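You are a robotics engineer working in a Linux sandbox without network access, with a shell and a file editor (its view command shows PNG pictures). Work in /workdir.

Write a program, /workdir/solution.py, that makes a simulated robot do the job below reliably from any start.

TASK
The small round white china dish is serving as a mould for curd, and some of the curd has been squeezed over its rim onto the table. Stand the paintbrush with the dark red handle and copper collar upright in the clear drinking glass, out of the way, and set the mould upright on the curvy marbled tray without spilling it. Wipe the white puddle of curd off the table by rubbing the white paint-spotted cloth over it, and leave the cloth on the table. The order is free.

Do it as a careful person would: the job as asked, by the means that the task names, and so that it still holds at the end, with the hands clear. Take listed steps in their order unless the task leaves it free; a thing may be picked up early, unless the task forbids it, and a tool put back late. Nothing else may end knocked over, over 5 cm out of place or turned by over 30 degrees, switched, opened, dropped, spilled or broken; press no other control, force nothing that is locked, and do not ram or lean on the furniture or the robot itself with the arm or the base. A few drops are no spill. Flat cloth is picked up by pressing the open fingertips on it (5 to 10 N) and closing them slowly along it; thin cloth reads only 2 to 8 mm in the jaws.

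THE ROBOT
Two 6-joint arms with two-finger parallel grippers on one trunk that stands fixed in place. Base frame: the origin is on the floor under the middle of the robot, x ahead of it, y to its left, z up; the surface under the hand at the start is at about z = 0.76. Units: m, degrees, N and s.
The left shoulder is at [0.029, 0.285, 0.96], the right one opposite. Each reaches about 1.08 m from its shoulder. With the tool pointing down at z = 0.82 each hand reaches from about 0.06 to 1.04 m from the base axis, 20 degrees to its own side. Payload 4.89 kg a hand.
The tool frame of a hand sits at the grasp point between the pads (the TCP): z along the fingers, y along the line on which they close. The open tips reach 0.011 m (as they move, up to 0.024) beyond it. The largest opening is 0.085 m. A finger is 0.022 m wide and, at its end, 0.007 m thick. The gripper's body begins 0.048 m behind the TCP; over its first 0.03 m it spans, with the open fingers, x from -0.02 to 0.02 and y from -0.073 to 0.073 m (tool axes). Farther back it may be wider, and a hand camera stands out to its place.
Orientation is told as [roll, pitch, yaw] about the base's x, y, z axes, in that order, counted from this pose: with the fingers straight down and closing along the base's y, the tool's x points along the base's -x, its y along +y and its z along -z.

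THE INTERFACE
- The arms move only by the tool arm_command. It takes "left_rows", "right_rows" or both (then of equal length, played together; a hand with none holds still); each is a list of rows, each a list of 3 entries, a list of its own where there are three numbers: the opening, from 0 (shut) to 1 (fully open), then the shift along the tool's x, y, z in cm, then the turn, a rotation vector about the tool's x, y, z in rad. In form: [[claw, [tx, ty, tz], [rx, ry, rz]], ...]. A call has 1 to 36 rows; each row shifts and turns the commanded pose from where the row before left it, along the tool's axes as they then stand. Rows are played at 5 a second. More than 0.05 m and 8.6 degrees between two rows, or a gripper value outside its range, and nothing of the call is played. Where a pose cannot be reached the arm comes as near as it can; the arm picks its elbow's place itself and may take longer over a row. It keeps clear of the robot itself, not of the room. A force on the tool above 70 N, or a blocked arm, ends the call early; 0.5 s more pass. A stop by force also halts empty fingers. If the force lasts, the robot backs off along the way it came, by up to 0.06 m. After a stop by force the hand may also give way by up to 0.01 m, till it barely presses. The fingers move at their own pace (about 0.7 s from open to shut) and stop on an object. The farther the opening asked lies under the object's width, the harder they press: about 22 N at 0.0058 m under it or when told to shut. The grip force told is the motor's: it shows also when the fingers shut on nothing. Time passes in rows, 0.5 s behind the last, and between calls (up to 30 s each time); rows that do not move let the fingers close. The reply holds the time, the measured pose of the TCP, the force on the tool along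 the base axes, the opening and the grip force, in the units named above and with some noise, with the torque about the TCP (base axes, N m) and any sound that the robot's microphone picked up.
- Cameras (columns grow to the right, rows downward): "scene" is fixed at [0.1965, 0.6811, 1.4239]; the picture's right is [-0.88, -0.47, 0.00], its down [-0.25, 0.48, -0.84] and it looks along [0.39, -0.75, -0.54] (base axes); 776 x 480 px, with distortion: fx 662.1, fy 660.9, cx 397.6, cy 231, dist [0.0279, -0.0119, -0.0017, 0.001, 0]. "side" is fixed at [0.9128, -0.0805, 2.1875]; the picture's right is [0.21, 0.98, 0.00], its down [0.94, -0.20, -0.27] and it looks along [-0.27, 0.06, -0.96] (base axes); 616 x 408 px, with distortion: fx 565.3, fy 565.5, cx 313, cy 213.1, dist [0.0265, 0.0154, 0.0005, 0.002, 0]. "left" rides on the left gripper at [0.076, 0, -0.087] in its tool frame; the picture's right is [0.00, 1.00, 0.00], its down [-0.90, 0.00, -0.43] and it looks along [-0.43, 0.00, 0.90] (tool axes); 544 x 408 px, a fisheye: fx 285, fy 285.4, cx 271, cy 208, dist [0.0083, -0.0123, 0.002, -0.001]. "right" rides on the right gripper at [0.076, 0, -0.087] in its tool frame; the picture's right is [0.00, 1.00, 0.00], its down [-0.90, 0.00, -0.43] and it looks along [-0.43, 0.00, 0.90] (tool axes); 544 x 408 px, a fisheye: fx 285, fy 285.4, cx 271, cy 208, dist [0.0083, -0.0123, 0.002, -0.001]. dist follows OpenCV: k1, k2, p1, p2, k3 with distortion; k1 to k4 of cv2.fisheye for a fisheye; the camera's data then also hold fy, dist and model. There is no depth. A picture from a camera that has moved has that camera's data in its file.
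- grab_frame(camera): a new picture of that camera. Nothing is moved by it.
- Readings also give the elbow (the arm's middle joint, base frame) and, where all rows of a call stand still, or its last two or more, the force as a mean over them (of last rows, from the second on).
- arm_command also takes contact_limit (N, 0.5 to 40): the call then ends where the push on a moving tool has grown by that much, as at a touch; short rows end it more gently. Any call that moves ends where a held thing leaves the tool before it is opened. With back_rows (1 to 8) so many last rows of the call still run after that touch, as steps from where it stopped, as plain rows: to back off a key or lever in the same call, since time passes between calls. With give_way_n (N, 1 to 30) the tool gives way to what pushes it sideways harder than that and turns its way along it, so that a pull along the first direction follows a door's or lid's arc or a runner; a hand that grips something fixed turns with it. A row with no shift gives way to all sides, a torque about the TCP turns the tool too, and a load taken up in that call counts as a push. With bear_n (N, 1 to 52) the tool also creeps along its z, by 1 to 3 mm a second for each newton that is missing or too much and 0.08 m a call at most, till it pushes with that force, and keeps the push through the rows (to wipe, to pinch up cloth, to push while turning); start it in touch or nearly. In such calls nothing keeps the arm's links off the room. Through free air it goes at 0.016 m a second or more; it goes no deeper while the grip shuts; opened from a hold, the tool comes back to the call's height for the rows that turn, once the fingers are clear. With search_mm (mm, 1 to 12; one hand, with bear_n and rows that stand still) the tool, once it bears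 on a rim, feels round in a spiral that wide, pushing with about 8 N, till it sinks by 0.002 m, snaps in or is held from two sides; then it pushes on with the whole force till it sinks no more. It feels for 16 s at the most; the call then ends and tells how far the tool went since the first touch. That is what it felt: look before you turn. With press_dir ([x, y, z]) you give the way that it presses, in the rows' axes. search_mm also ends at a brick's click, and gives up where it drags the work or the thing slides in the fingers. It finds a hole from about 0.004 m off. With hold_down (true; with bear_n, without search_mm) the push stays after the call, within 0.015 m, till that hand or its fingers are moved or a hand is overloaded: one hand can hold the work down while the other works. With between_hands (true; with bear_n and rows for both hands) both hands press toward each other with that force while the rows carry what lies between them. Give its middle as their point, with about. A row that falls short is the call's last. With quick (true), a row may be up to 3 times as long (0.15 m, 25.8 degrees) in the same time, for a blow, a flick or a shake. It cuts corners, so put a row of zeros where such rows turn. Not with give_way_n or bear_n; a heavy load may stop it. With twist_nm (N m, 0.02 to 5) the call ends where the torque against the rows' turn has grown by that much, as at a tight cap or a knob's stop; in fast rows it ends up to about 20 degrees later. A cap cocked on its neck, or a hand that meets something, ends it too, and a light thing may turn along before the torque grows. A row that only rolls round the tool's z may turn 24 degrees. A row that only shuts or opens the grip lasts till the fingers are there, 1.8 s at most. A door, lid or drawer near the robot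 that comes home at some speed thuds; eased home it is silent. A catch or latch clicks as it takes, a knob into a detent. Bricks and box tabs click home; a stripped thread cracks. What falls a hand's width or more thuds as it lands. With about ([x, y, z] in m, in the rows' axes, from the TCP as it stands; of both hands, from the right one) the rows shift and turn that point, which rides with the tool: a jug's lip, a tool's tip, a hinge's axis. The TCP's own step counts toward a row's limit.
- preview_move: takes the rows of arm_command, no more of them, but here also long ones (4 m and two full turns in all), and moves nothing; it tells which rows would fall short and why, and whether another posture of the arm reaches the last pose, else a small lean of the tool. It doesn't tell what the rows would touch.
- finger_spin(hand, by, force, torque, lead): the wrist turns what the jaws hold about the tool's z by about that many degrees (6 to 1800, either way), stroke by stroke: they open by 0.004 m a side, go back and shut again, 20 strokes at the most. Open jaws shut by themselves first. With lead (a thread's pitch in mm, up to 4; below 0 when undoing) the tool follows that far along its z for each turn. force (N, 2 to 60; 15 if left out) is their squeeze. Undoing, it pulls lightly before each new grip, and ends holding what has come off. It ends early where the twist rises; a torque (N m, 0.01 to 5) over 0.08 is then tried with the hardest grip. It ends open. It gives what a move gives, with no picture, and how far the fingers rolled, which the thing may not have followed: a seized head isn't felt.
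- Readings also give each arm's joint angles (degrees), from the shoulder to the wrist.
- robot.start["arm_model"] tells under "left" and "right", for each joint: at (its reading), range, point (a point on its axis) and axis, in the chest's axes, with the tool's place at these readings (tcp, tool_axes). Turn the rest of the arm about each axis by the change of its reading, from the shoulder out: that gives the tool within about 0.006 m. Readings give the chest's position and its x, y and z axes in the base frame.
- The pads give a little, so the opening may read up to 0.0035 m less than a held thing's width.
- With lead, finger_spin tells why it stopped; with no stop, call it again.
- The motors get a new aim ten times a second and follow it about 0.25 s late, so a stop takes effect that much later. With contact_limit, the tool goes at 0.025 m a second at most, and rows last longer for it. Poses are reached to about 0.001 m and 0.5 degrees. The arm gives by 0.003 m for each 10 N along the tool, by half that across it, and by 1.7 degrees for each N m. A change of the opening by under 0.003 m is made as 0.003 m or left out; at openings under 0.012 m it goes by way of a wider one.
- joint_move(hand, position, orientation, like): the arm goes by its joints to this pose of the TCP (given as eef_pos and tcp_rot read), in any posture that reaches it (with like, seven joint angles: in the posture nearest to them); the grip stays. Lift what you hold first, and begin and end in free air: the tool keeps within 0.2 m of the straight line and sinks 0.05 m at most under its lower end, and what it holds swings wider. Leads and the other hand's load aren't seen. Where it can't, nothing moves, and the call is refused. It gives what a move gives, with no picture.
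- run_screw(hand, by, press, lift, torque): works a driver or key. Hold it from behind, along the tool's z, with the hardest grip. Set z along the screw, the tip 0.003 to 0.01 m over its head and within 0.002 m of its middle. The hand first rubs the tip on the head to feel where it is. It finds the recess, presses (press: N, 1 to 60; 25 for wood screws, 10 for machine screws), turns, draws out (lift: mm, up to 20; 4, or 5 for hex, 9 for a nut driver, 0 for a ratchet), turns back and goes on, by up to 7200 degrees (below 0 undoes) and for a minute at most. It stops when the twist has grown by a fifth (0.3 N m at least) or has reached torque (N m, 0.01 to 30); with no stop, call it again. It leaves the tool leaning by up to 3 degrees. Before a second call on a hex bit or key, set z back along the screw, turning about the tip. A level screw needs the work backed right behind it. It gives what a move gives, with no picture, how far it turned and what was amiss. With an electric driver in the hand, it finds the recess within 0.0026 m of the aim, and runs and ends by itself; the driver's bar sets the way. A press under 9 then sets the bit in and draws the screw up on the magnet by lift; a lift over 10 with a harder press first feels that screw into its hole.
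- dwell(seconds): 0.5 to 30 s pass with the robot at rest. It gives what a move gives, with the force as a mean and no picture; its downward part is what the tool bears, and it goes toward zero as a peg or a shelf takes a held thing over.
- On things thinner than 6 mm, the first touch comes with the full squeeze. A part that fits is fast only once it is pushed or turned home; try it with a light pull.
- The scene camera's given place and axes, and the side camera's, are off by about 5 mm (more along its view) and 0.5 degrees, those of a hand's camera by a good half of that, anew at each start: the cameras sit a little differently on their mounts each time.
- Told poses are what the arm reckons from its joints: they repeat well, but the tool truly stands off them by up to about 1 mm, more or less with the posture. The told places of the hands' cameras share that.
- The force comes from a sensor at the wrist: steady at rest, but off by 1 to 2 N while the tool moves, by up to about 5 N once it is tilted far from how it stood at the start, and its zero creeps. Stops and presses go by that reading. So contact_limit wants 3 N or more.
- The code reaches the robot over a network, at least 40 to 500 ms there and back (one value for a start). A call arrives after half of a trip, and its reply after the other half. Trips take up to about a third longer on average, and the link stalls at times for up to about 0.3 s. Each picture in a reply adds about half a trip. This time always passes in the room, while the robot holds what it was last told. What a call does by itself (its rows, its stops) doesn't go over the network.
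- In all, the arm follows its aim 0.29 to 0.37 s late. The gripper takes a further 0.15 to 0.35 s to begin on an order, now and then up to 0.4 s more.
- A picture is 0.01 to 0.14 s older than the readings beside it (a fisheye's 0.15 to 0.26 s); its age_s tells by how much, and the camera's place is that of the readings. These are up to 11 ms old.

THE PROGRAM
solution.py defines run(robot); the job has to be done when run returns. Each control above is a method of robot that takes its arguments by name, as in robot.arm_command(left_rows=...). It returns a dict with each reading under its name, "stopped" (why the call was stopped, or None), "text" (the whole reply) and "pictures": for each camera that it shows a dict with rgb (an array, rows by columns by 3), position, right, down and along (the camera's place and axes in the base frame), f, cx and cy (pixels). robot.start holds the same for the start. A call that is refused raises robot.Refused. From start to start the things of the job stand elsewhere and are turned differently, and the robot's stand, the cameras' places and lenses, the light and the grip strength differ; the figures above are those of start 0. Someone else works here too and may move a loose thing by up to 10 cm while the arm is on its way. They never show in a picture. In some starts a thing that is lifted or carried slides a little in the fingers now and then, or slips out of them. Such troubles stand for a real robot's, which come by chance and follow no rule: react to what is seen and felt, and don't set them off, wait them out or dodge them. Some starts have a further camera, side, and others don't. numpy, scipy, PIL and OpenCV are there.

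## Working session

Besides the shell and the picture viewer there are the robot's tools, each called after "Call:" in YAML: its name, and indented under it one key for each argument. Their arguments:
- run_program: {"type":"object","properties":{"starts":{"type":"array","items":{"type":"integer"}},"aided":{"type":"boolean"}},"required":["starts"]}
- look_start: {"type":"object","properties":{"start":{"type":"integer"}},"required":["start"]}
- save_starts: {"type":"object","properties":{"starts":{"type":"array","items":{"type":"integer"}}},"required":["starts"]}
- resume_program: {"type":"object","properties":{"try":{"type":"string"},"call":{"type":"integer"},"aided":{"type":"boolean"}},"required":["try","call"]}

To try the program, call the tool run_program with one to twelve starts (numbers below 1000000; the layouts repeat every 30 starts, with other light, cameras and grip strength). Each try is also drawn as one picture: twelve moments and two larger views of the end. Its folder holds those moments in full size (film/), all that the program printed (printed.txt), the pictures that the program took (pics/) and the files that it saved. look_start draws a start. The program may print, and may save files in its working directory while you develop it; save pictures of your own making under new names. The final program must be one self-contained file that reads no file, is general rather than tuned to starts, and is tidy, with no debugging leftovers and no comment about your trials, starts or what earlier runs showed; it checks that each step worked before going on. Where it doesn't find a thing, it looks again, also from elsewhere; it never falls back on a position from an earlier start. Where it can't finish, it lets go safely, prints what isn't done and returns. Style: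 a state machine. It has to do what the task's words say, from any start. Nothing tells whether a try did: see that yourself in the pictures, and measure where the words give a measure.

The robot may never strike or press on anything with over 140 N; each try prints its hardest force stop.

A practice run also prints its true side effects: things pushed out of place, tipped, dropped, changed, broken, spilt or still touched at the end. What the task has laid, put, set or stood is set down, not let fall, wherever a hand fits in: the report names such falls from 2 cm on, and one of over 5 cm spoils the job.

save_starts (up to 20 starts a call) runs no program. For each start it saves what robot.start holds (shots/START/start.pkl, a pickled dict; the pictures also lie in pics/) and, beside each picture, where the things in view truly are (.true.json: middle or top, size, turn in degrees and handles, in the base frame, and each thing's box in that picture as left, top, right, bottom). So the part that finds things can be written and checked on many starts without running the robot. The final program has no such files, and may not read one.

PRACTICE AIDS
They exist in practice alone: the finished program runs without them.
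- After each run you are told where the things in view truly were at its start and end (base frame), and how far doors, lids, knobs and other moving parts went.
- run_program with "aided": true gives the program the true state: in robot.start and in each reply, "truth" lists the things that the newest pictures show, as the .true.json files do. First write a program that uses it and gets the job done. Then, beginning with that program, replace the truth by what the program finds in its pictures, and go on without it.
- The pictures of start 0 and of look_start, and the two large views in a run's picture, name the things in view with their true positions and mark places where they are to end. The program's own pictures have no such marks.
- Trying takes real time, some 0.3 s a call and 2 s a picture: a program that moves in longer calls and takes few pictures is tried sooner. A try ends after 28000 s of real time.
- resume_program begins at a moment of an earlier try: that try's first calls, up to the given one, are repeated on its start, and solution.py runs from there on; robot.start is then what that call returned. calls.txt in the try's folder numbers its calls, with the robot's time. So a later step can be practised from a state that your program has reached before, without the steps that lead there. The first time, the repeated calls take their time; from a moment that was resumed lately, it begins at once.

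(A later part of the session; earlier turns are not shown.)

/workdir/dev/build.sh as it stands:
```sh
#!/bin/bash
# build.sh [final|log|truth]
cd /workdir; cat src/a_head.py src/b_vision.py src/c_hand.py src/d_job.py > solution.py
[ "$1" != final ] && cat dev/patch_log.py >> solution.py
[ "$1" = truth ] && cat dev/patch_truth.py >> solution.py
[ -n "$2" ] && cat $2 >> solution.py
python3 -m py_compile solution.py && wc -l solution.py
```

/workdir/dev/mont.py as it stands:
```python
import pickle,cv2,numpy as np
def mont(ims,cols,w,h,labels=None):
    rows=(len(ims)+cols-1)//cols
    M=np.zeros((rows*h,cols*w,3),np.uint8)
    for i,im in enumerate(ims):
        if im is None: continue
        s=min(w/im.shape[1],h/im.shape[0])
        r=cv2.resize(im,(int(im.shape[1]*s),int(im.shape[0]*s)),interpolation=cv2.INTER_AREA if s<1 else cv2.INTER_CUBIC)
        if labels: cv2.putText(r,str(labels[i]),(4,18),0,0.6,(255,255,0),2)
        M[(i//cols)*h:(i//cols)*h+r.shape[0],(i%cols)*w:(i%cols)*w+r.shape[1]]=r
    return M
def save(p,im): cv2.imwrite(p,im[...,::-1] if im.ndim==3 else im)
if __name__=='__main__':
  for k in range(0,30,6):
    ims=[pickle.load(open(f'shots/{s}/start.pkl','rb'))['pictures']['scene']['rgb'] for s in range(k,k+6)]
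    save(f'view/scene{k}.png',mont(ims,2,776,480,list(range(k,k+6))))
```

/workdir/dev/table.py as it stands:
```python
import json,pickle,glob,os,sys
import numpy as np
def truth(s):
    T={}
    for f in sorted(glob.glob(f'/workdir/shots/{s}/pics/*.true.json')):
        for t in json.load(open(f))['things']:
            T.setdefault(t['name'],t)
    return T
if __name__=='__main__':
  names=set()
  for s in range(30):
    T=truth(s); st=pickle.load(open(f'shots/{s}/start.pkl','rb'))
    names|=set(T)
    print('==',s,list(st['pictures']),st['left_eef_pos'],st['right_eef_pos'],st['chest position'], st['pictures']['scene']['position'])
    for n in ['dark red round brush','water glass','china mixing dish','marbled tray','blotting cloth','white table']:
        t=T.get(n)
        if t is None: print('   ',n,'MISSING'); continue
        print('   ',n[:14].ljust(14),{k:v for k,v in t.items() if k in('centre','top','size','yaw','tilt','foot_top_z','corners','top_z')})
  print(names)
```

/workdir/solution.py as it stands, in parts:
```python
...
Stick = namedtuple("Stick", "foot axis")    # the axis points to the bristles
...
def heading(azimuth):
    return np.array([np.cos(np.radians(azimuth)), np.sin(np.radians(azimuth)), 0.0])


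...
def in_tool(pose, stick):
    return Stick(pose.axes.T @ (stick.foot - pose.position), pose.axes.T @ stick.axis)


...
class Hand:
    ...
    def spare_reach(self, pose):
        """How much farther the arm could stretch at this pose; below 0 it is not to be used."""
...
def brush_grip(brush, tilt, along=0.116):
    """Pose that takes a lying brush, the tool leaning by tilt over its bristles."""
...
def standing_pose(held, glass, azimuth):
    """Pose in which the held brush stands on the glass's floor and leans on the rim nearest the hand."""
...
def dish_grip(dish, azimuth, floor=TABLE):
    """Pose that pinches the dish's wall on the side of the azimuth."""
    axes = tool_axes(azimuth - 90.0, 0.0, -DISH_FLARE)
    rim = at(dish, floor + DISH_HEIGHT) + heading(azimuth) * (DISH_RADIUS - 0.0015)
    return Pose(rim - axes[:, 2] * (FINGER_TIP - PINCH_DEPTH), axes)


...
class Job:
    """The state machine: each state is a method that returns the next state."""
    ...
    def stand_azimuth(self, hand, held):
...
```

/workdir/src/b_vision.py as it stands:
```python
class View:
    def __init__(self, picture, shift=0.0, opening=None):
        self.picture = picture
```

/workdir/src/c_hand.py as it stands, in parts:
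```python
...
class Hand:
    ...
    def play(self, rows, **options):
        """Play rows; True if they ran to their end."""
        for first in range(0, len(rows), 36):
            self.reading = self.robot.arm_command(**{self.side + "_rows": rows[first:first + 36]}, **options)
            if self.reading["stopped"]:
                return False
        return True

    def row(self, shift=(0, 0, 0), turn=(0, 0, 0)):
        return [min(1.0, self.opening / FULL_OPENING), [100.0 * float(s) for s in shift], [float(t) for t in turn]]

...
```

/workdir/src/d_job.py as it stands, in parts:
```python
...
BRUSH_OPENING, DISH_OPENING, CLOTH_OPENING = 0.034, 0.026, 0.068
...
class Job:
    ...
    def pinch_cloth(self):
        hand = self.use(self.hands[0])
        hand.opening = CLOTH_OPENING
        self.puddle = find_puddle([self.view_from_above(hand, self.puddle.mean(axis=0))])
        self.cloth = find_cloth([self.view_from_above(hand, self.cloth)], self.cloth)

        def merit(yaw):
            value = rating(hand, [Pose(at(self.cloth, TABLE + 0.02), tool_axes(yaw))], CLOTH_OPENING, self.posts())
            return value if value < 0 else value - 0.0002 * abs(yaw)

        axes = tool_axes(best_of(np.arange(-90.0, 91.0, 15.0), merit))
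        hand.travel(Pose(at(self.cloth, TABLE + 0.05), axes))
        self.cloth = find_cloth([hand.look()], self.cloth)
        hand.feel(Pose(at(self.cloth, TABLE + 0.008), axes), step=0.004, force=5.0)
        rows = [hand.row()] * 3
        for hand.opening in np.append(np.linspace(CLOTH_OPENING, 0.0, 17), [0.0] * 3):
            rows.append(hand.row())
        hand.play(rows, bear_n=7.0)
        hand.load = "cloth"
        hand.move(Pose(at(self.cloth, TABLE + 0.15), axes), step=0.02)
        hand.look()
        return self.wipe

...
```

View /workdir/runs/011_start31/film.png

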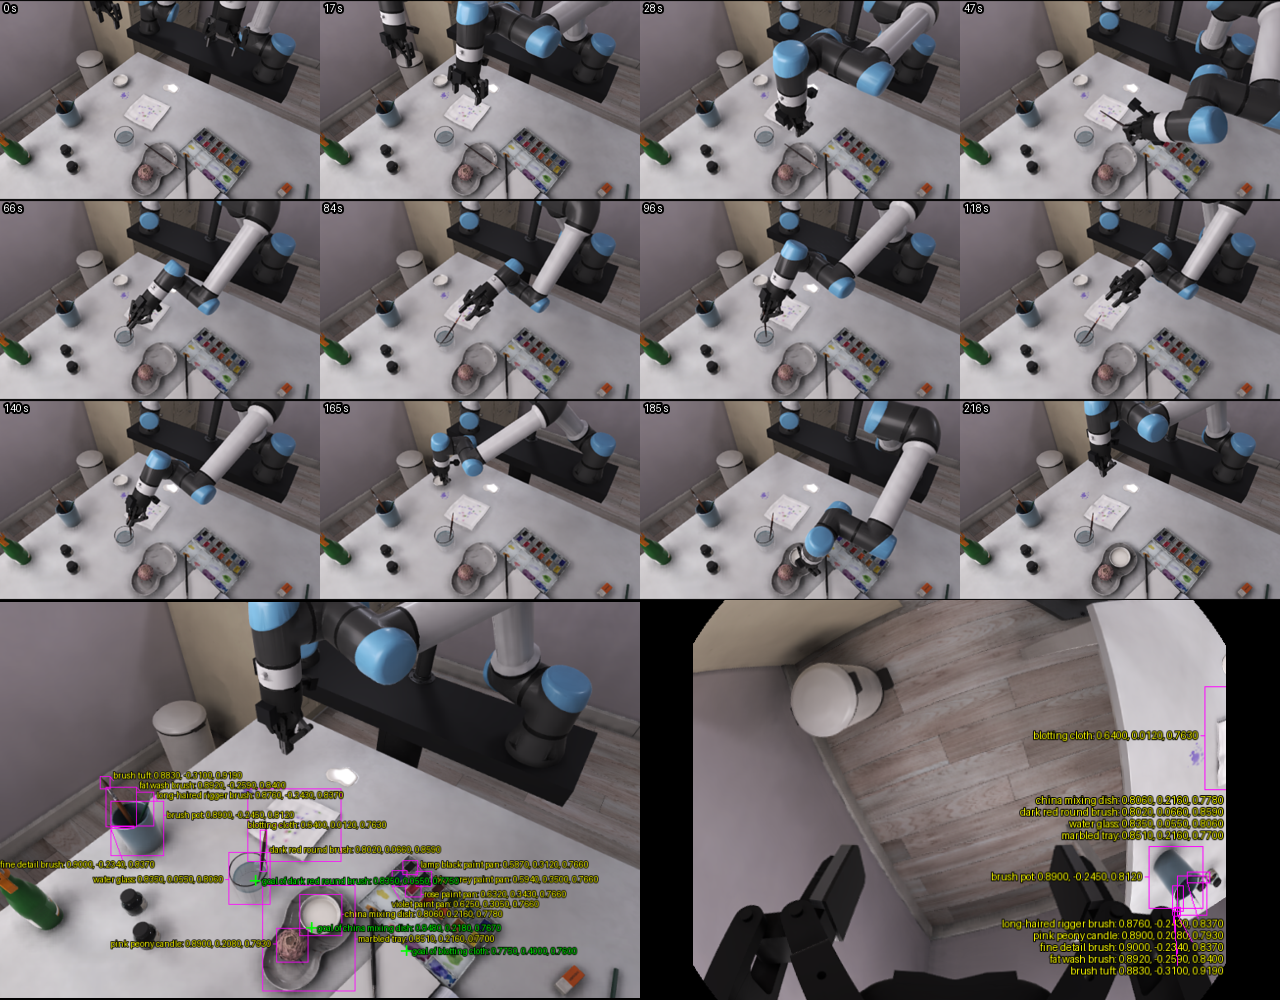

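```bash
cd /workdir; cat > dev/logs.py <<'E'
import pickle,cv2,numpy as np,glob,sys
sys.path.insert(0,'/workdir/dev')
from mont import mont,save
def load(run):
    d=glob.glob(f'/workdir/runs/{run}')[0]
    L=pickle.load(open(d+'/log.pkl','rb'))
    for e in L:
        if 'png' in e['pic']: e['pic']['rgb']=cv2.imdecode(e['pic'].pop('png'),cv2.IMREAD_COLOR)
    return L
if __name__=='__main__':
    L=load(sys.argv[1]); key=sys.argv[2:] 
    S=[e for e in L if not key or any(k in e['where'] or k==str(e['n']) for k in key)]
    print([(e['n'],e['where']) for e in S])
    cols=3 if len(S)>4 else 2
    save('/workdir/view/m.png',mont([e['pic']['rgb'] for e in S],cols,544,408,[e['n'] for e in S]))
E
python3 dev/logs.py 011_start34 pinch_cloth wipe; grep -n -E "check_brush|straighten" runs/011_start34/trace.txt | cut -c1-260
```

```text
[(83, 'pinch_cloth/view_from_above/look'), (87, 'pinch_cloth/view_from_above/look'), (91, 'pinch_cloth/look'), (95, 'pinch_cloth/look'), (114, 'wipe/view_from_above/look'), (118, 'wipe/view_from_above/look'), (119, 'wipe')]
50:49 check_brush/look LOOK left | br[0.972,-0.044,0.843]38 gl[0.994,-0.054,0.806]0 di[0.648,-0.314,0.773]0 tr[0.901,0.166,0.77]0 cl[0.688,-0.037,0.763]
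51:50 check_brush/move l n4  t87 [0.8734, -0.0103, 0.9809] [0.1, -50.2, -19.5] F[0.7, -1.8, -0.6] w0.0376 g0 q[20, 48, 0, 70, 169, 90, 0]  | br[0.972,-0.044,0.843]38 gl[0.994,-0.054,0.806]0 di[0.648,-0.314,0.773]0 tr[0.901,0.166,0.77]0 cl[0.688,-0.037,0.763]
52:51 check_brush/move l n7  t89 [0.8361, -0.0825, 1.0204] [0.3, -28.0, -5.3] F[0.5, -0.9, 0.0] w0.0376 g0 q[27, 52, 0, 43, 121, 100, 20]  | br[0.972,-0.044,0.843]38 gl[0.994,-0.054,0.806]0 di[0.648,-0.314,0.773]0 tr[0.901,0.166,0.77]0 cl[0.688,-0.037,0.763]
53:52 check_brush/look LOOK left | br[0.972,-0.044,0.843]38 gl[0.994,-0.054,0.806]0 di[0.648,-0.314,0.773]0 tr[0.901,0.166,0.77]0 cl[0.688,-0.037,0.763]
```

View /workdir/view/m.png

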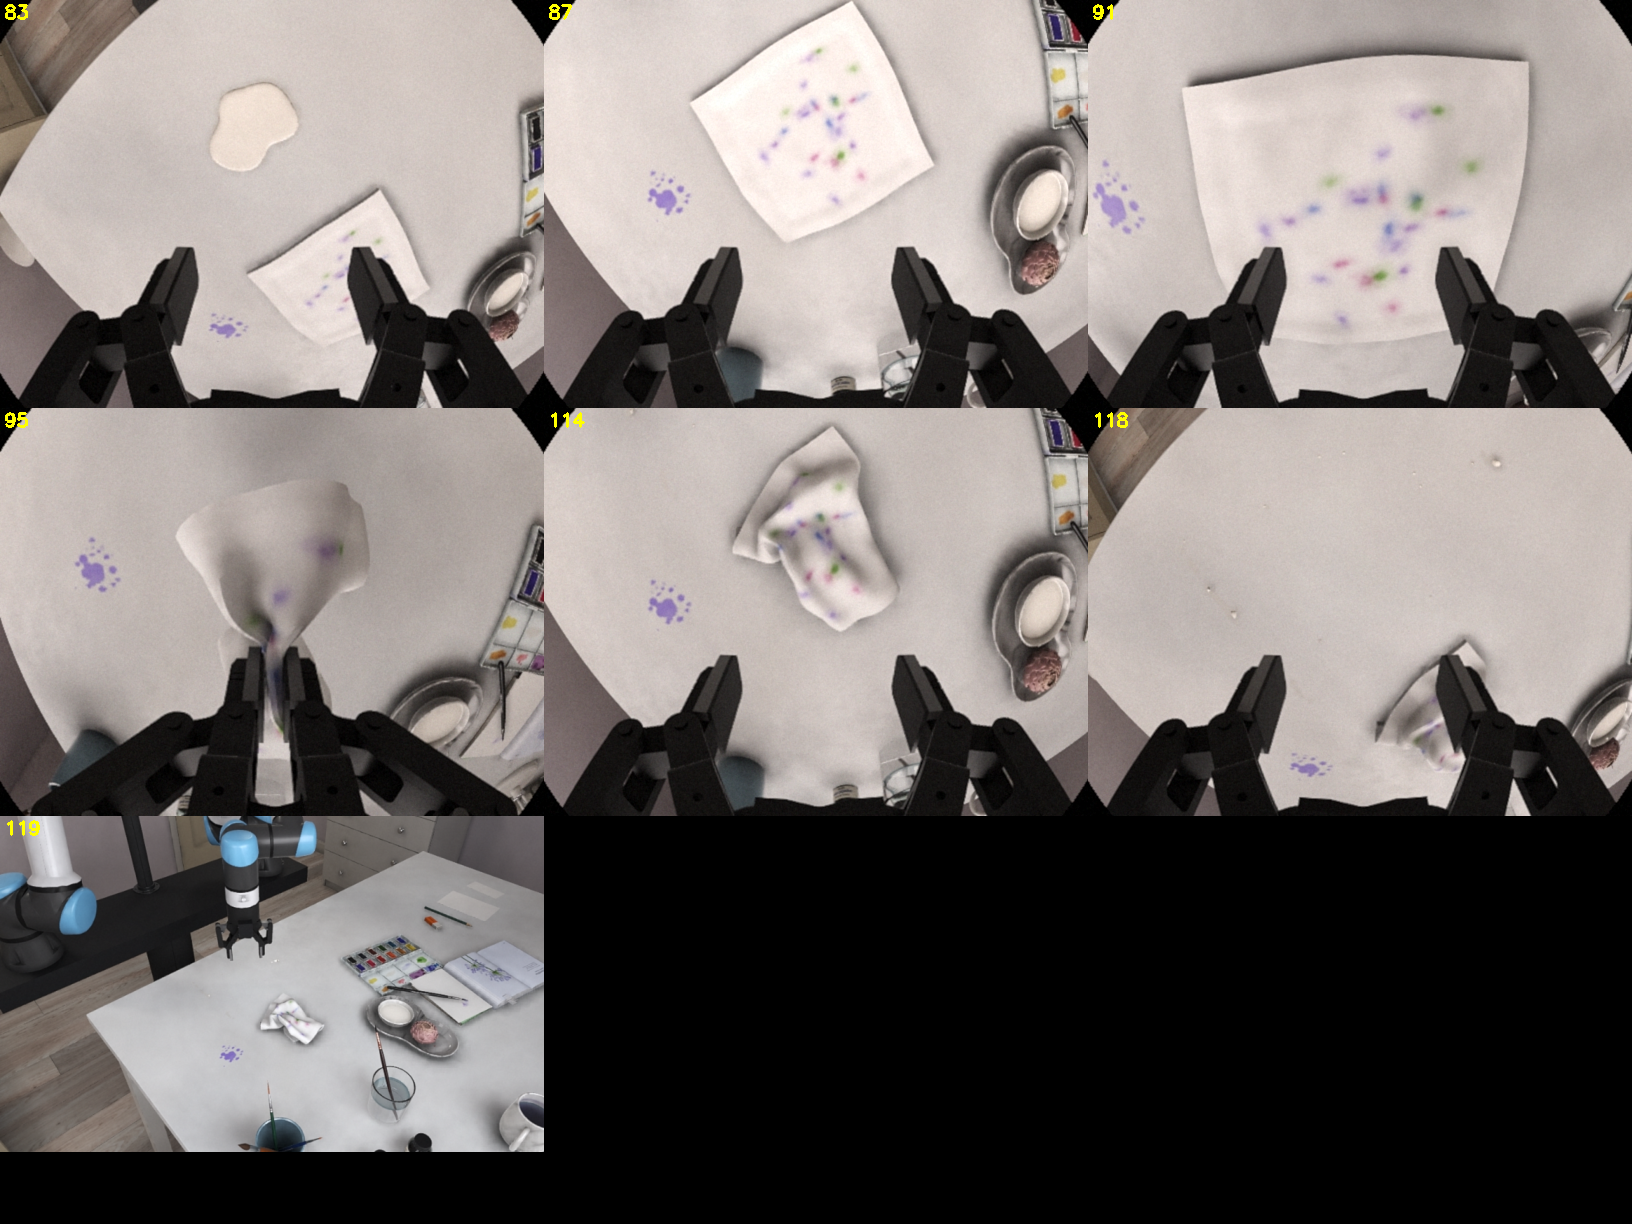

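```bash
cd /workdir; cat > dev/feas.py <<'E'
import sys,pickle,numpy as np
sys.path[:0]=['/workdir','/workdir/dev']
import solution as S
from solution import *
from table import truth
class R:
    def __init__(s,st): s.start=st
for s in range(30):
    T=truth(s); st=pickle.load(open(f'shots/{s}/start.pkl','rb'))
    J=Job(R(st)); c=lambda n:np.array(T[n]['centre'],float)
    if 'water glass' not in T or 'china mixing dish' not in T: print(s,'missing'); continue
    J.glass,J.dish,J.tray,J.cloth=c('water glass'),c('china mixing dish'),c('marbled tray')-[0.046,0,0],c('blotting cloth')
    u=heading(88); b=Stick(c('dark red round brush')-u*0.0885,u)
    out=''
    for h in J.hands:
        g=brush_grip(b,45.); held=in_tool(g,b)
        az=J.stand_azimuth(h,held)
        out+=' | %s brush %.2f stand %s'%(h.side[0],h.spare_reach(g), 'None' if az is None else '%.0f %.2f'%(az,h.spare_reach(standing_pose(held,J.glass,az))))
        out+=' dish %.2f tray %.2f'%(max(h.spare_reach(dish_grip(J.dish,a)) for a in range(0,360,20)),max(h.spare_reach(dish_grip(J.tray,a)) for a in range(0,360,20)))
    print(s,J.glass[:2],J.dish[:2],J.tray[:2].round(2),out)
E
python3 dev/feas.py
```

```text
0 [ 0.633 -0.165] [ 0.59 -0.28] [0.8  0.22]  | l brush 0.17 stand -39 0.29 dish 0.12 tray 0.23 | r brush -0.23 stand 17 0.10 dish 0.29 tray 0.02
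1 [0.835 0.055] [ 0.563 -0.237] [0.8  0.22]  | l brush 0.17 stand -18 0.25 dish 0.17 tray 0.23 | r brush -0.23 stand 25 0.19 dish 0.29 tray 0.02
2 [ 0.927 -0.046] [ 0.403 -0.229] [0.8  0.17]  | l brush 0.16 stand -21 0.12 dish 0.27 tray 0.21 | r brush -0.20 stand 16 0.16 dish 0.16 tray 0.05
3 [ 0.862 -0.171] [ 0.382 -0.231] [0.8  0.17]  | l brush 0.16 stand -29 0.11 dish 0.27 tray 0.21 | r brush -0.20 stand 10 0.26 dish 0.14 tray 0.05
4 [ 0.994 -0.054] [ 0.648 -0.314] [0.86 0.17]  | l brush 0.11 stand -20 0.05 dish 0.06 tray 0.17 | r brush -0.23 stand 14 0.10 dish 0.28 tray 0.01
5 [ 0.663 -0.193] [ 0.417 -0.157] [0.86 0.17]  | l brush 0.11 stand -38 0.24 dish 0.28 tray 0.17 | r brush -0.23 stand 14 0.11 dish 0.21 tray 0.01
6 [ 0.868 -0.173] [ 0.548 -0.345] [0.8  0.17]  | l brush 0.16 stand -29 0.10 dish 0.09 tray 0.21 | r brush -0.20 stand 10 0.26 dish 0.26 tray 0.05
7 [ 0.926 -0.031] [ 0.559 -0.232] [0.8  0.12]  | l brush 0.16 stand -21 0.13 dish 0.18 tray 0.20 | r brush -0.16 stand 17 0.15 dish 0.28 tray 0.08
8 [ 0.882 -0.089] [ 0.32  -0.336] [0.8  0.17]  | l brush 0.16 stand -25 0.14 dish 0.20 tray 0.21 | r brush -0.20 stand 15 0.22 dish 0.04 tray 0.05
9 [ 0.681 -0.336] [ 0.486 -0.369] [0.76 0.12]  | l brush 0.21 stand -44 0.12 dish 0.10 tray 0.24 | r brush -0.12 stand 1 0.10 dish 0.20 tray 0.12
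10 [ 0.867 -0.115] [ 0.407 -0.338] [0.86 0.17]  | l brush 0.11 stand -27 0.13 dish 0.17 tray 0.17 | r brush -0.23 stand 14 0.24 dish 0.13 tray 0.01
11 [ 0.819 -0.249] [ 0.401 -0.181] [0.86 0.17]  | l brush 0.11 stand -34 0.09 dish 0.29 tray 0.17 | r brush -0.23 stand 6 0.25 dish 0.19 tray 0.01
12 [ 0.792 -0.107] [ 0.589 -0.305] [0.8  0.17]  | l brush 0.16 stand -29 0.20 dish 0.10 tray 0.21 | r brush -0.20 stand 16 0.27 dish 0.28 tray 0.05
13 [ 0.89  -0.083] [ 0.578 -0.286] [0.86 0.17]  | l brush 0.11 stand -24 0.13 dish 0.12 tray 0.17 | r brush -0.23 stand 15 0.21 dish 0.29 tray 0.01
14 [ 0.684 -0.169] [ 0.396 -0.263] [0.8  0.22]  | l brush 0.17 stand -36 0.25 dish 0.24 tray 0.23 | r brush -0.23 stand 15 0.14 dish 0.14 tray 0.02
15 [0.828 0.   ] [ 0.347 -0.174] [0.76 0.17]  | l brush 0.22 stand -22 0.23 dish 0.28 tray 0.26 | r brush -0.16 stand 22 0.23 dish 0.15 tray 0.09
16 [ 0.89  -0.195] [ 0.509 -0.321] [0.8  0.17]  | l brush 0.16 stand -30 0.07 dish 0.13 tray 0.21 | r brush -0.20 stand 8 0.24 dish 0.23 tray 0.05
17 [ 0.883 -0.108] [ 0.312 -0.098] [0.8  0.17]  | l brush 0.16 stand -26 0.12 dish 0.28 tray 0.21 | r brush -0.20 stand 14 0.22 dish 0.18 tray 0.05
18 [ 0.735 -0.257] [ 0.393 -0.38 ] [0.86 0.12]  | l brush 0.11 stand -38 0.15 dish 0.13 tray 0.15 | r brush -0.19 stand 7 0.17 dish 0.11 tray 0.04
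19 [0.811 0.044] [ 0.324 -0.281] [0.8  0.22]  | l brush 0.17 stand -20 0.26 dish 0.25 tray 0.23 | r brush -0.23 stand 25 0.22 dish 0.07 tray 0.02
20 [ 0.798 -0.028] [ 0.479 -0.155] [0.8  0.17]  | l brush 0.16 stand -24 0.24 dish 0.29 tray 0.21 | r brush -0.20 stand 21 0.27 dish 0.27 tray 0.05
21 [ 0.994 -0.001] [ 0.584 -0.187] [0.8  0.17]  | l brush 0.16 stand -17 0.08 dish 0.20 tray 0.21 | r brush -0.20 stand 17 0.08 dish 0.28 tray 0.05
22 [ 0.752 -0.26 ] [ 0.62  -0.233] [0.86 0.17]  | l brush 0.11 stand -37 0.13 dish 0.14 tray 0.17 | r brush -0.23 stand 6 0.18 dish 0.29 tray 0.01
23 [ 0.883 -0.061] [ 0.282 -0.338] [0.76 0.12]  | l brush 0.21 stand -23 0.15 dish 0.21 tray 0.24 | r brush -0.12 stand 17 0.21 dish 0.01 tray 0.12
24 [0.959 0.014] [ 0.659 -0.181] [0.86 0.17]  | l brush 0.11 stand -17 0.12 dish 0.15 tray 0.16 | r brush -0.23 stand 19 0.10 dish 0.28 tray 0.01
25 [ 0.919 -0.094] [ 0.601 -0.304] [0.86 0.17]  | l brush 0.11 stand -24 0.10 dish 0.09 tray 0.17 | r brush -0.23 stand 14 0.18 dish 0.29 tray 0.01
26 [0.96  0.027] [ 0.295 -0.32 ] [0.76 0.17]  | l brush 0.22 stand -17 0.12 dish 0.22 tray 0.26 | r brush -0.16 stand 19 0.10 dish 0.03 tray 0.09
27 [ 0.798 -0.202] [ 0.39  -0.207] [0.86 0.22]  | l brush 0.11 stand -33 0.14 dish 0.29 tray 0.18 | r brush -0.27 stand 9 0.24 dish 0.16 tray -0.02
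28 [ 0.736 -0.1  ] [ 0.391 -0.338] [0.76 0.17]  | l brush 0.22 stand -31 0.25 dish 0.17 tray 0.26 | r brush -0.16 stand 18 0.22 dish 0.11 tray 0.09
29 [ 0.85  -0.186] [ 0.403 -0.19 ] [0.86 0.17]  | l brush 0.11 stand -30 0.11 dish 0.29 tray 0.17 | r brush -0.23 stand 10 0.28 dish 0.18 tray 0.01
```

```bash
cd /workdir; python3 - <<'E'
s=open('src/d_job.py').read()
old=s[s.index("        rows = [hand.row()] * 3\n"):s.index('        hand.load = "cloth"')]
new='''        for _ in range(6):
            rows = [hand.row()] * 3
            for hand.opening in np.append(np.arange(min(hand.width, CLOTH_OPENING), 0.0, -0.0042), [0.0] * 4):
                rows.append(hand.row())
            if hand.play(rows, bear_n=7.0):
                break
            hand.opening = hand.width
'''
s=s.replace(old,new)
open('src/d_job.py','w').write(s)
E
bash dev/build.sh truth
```

```text
721 solution.py
```

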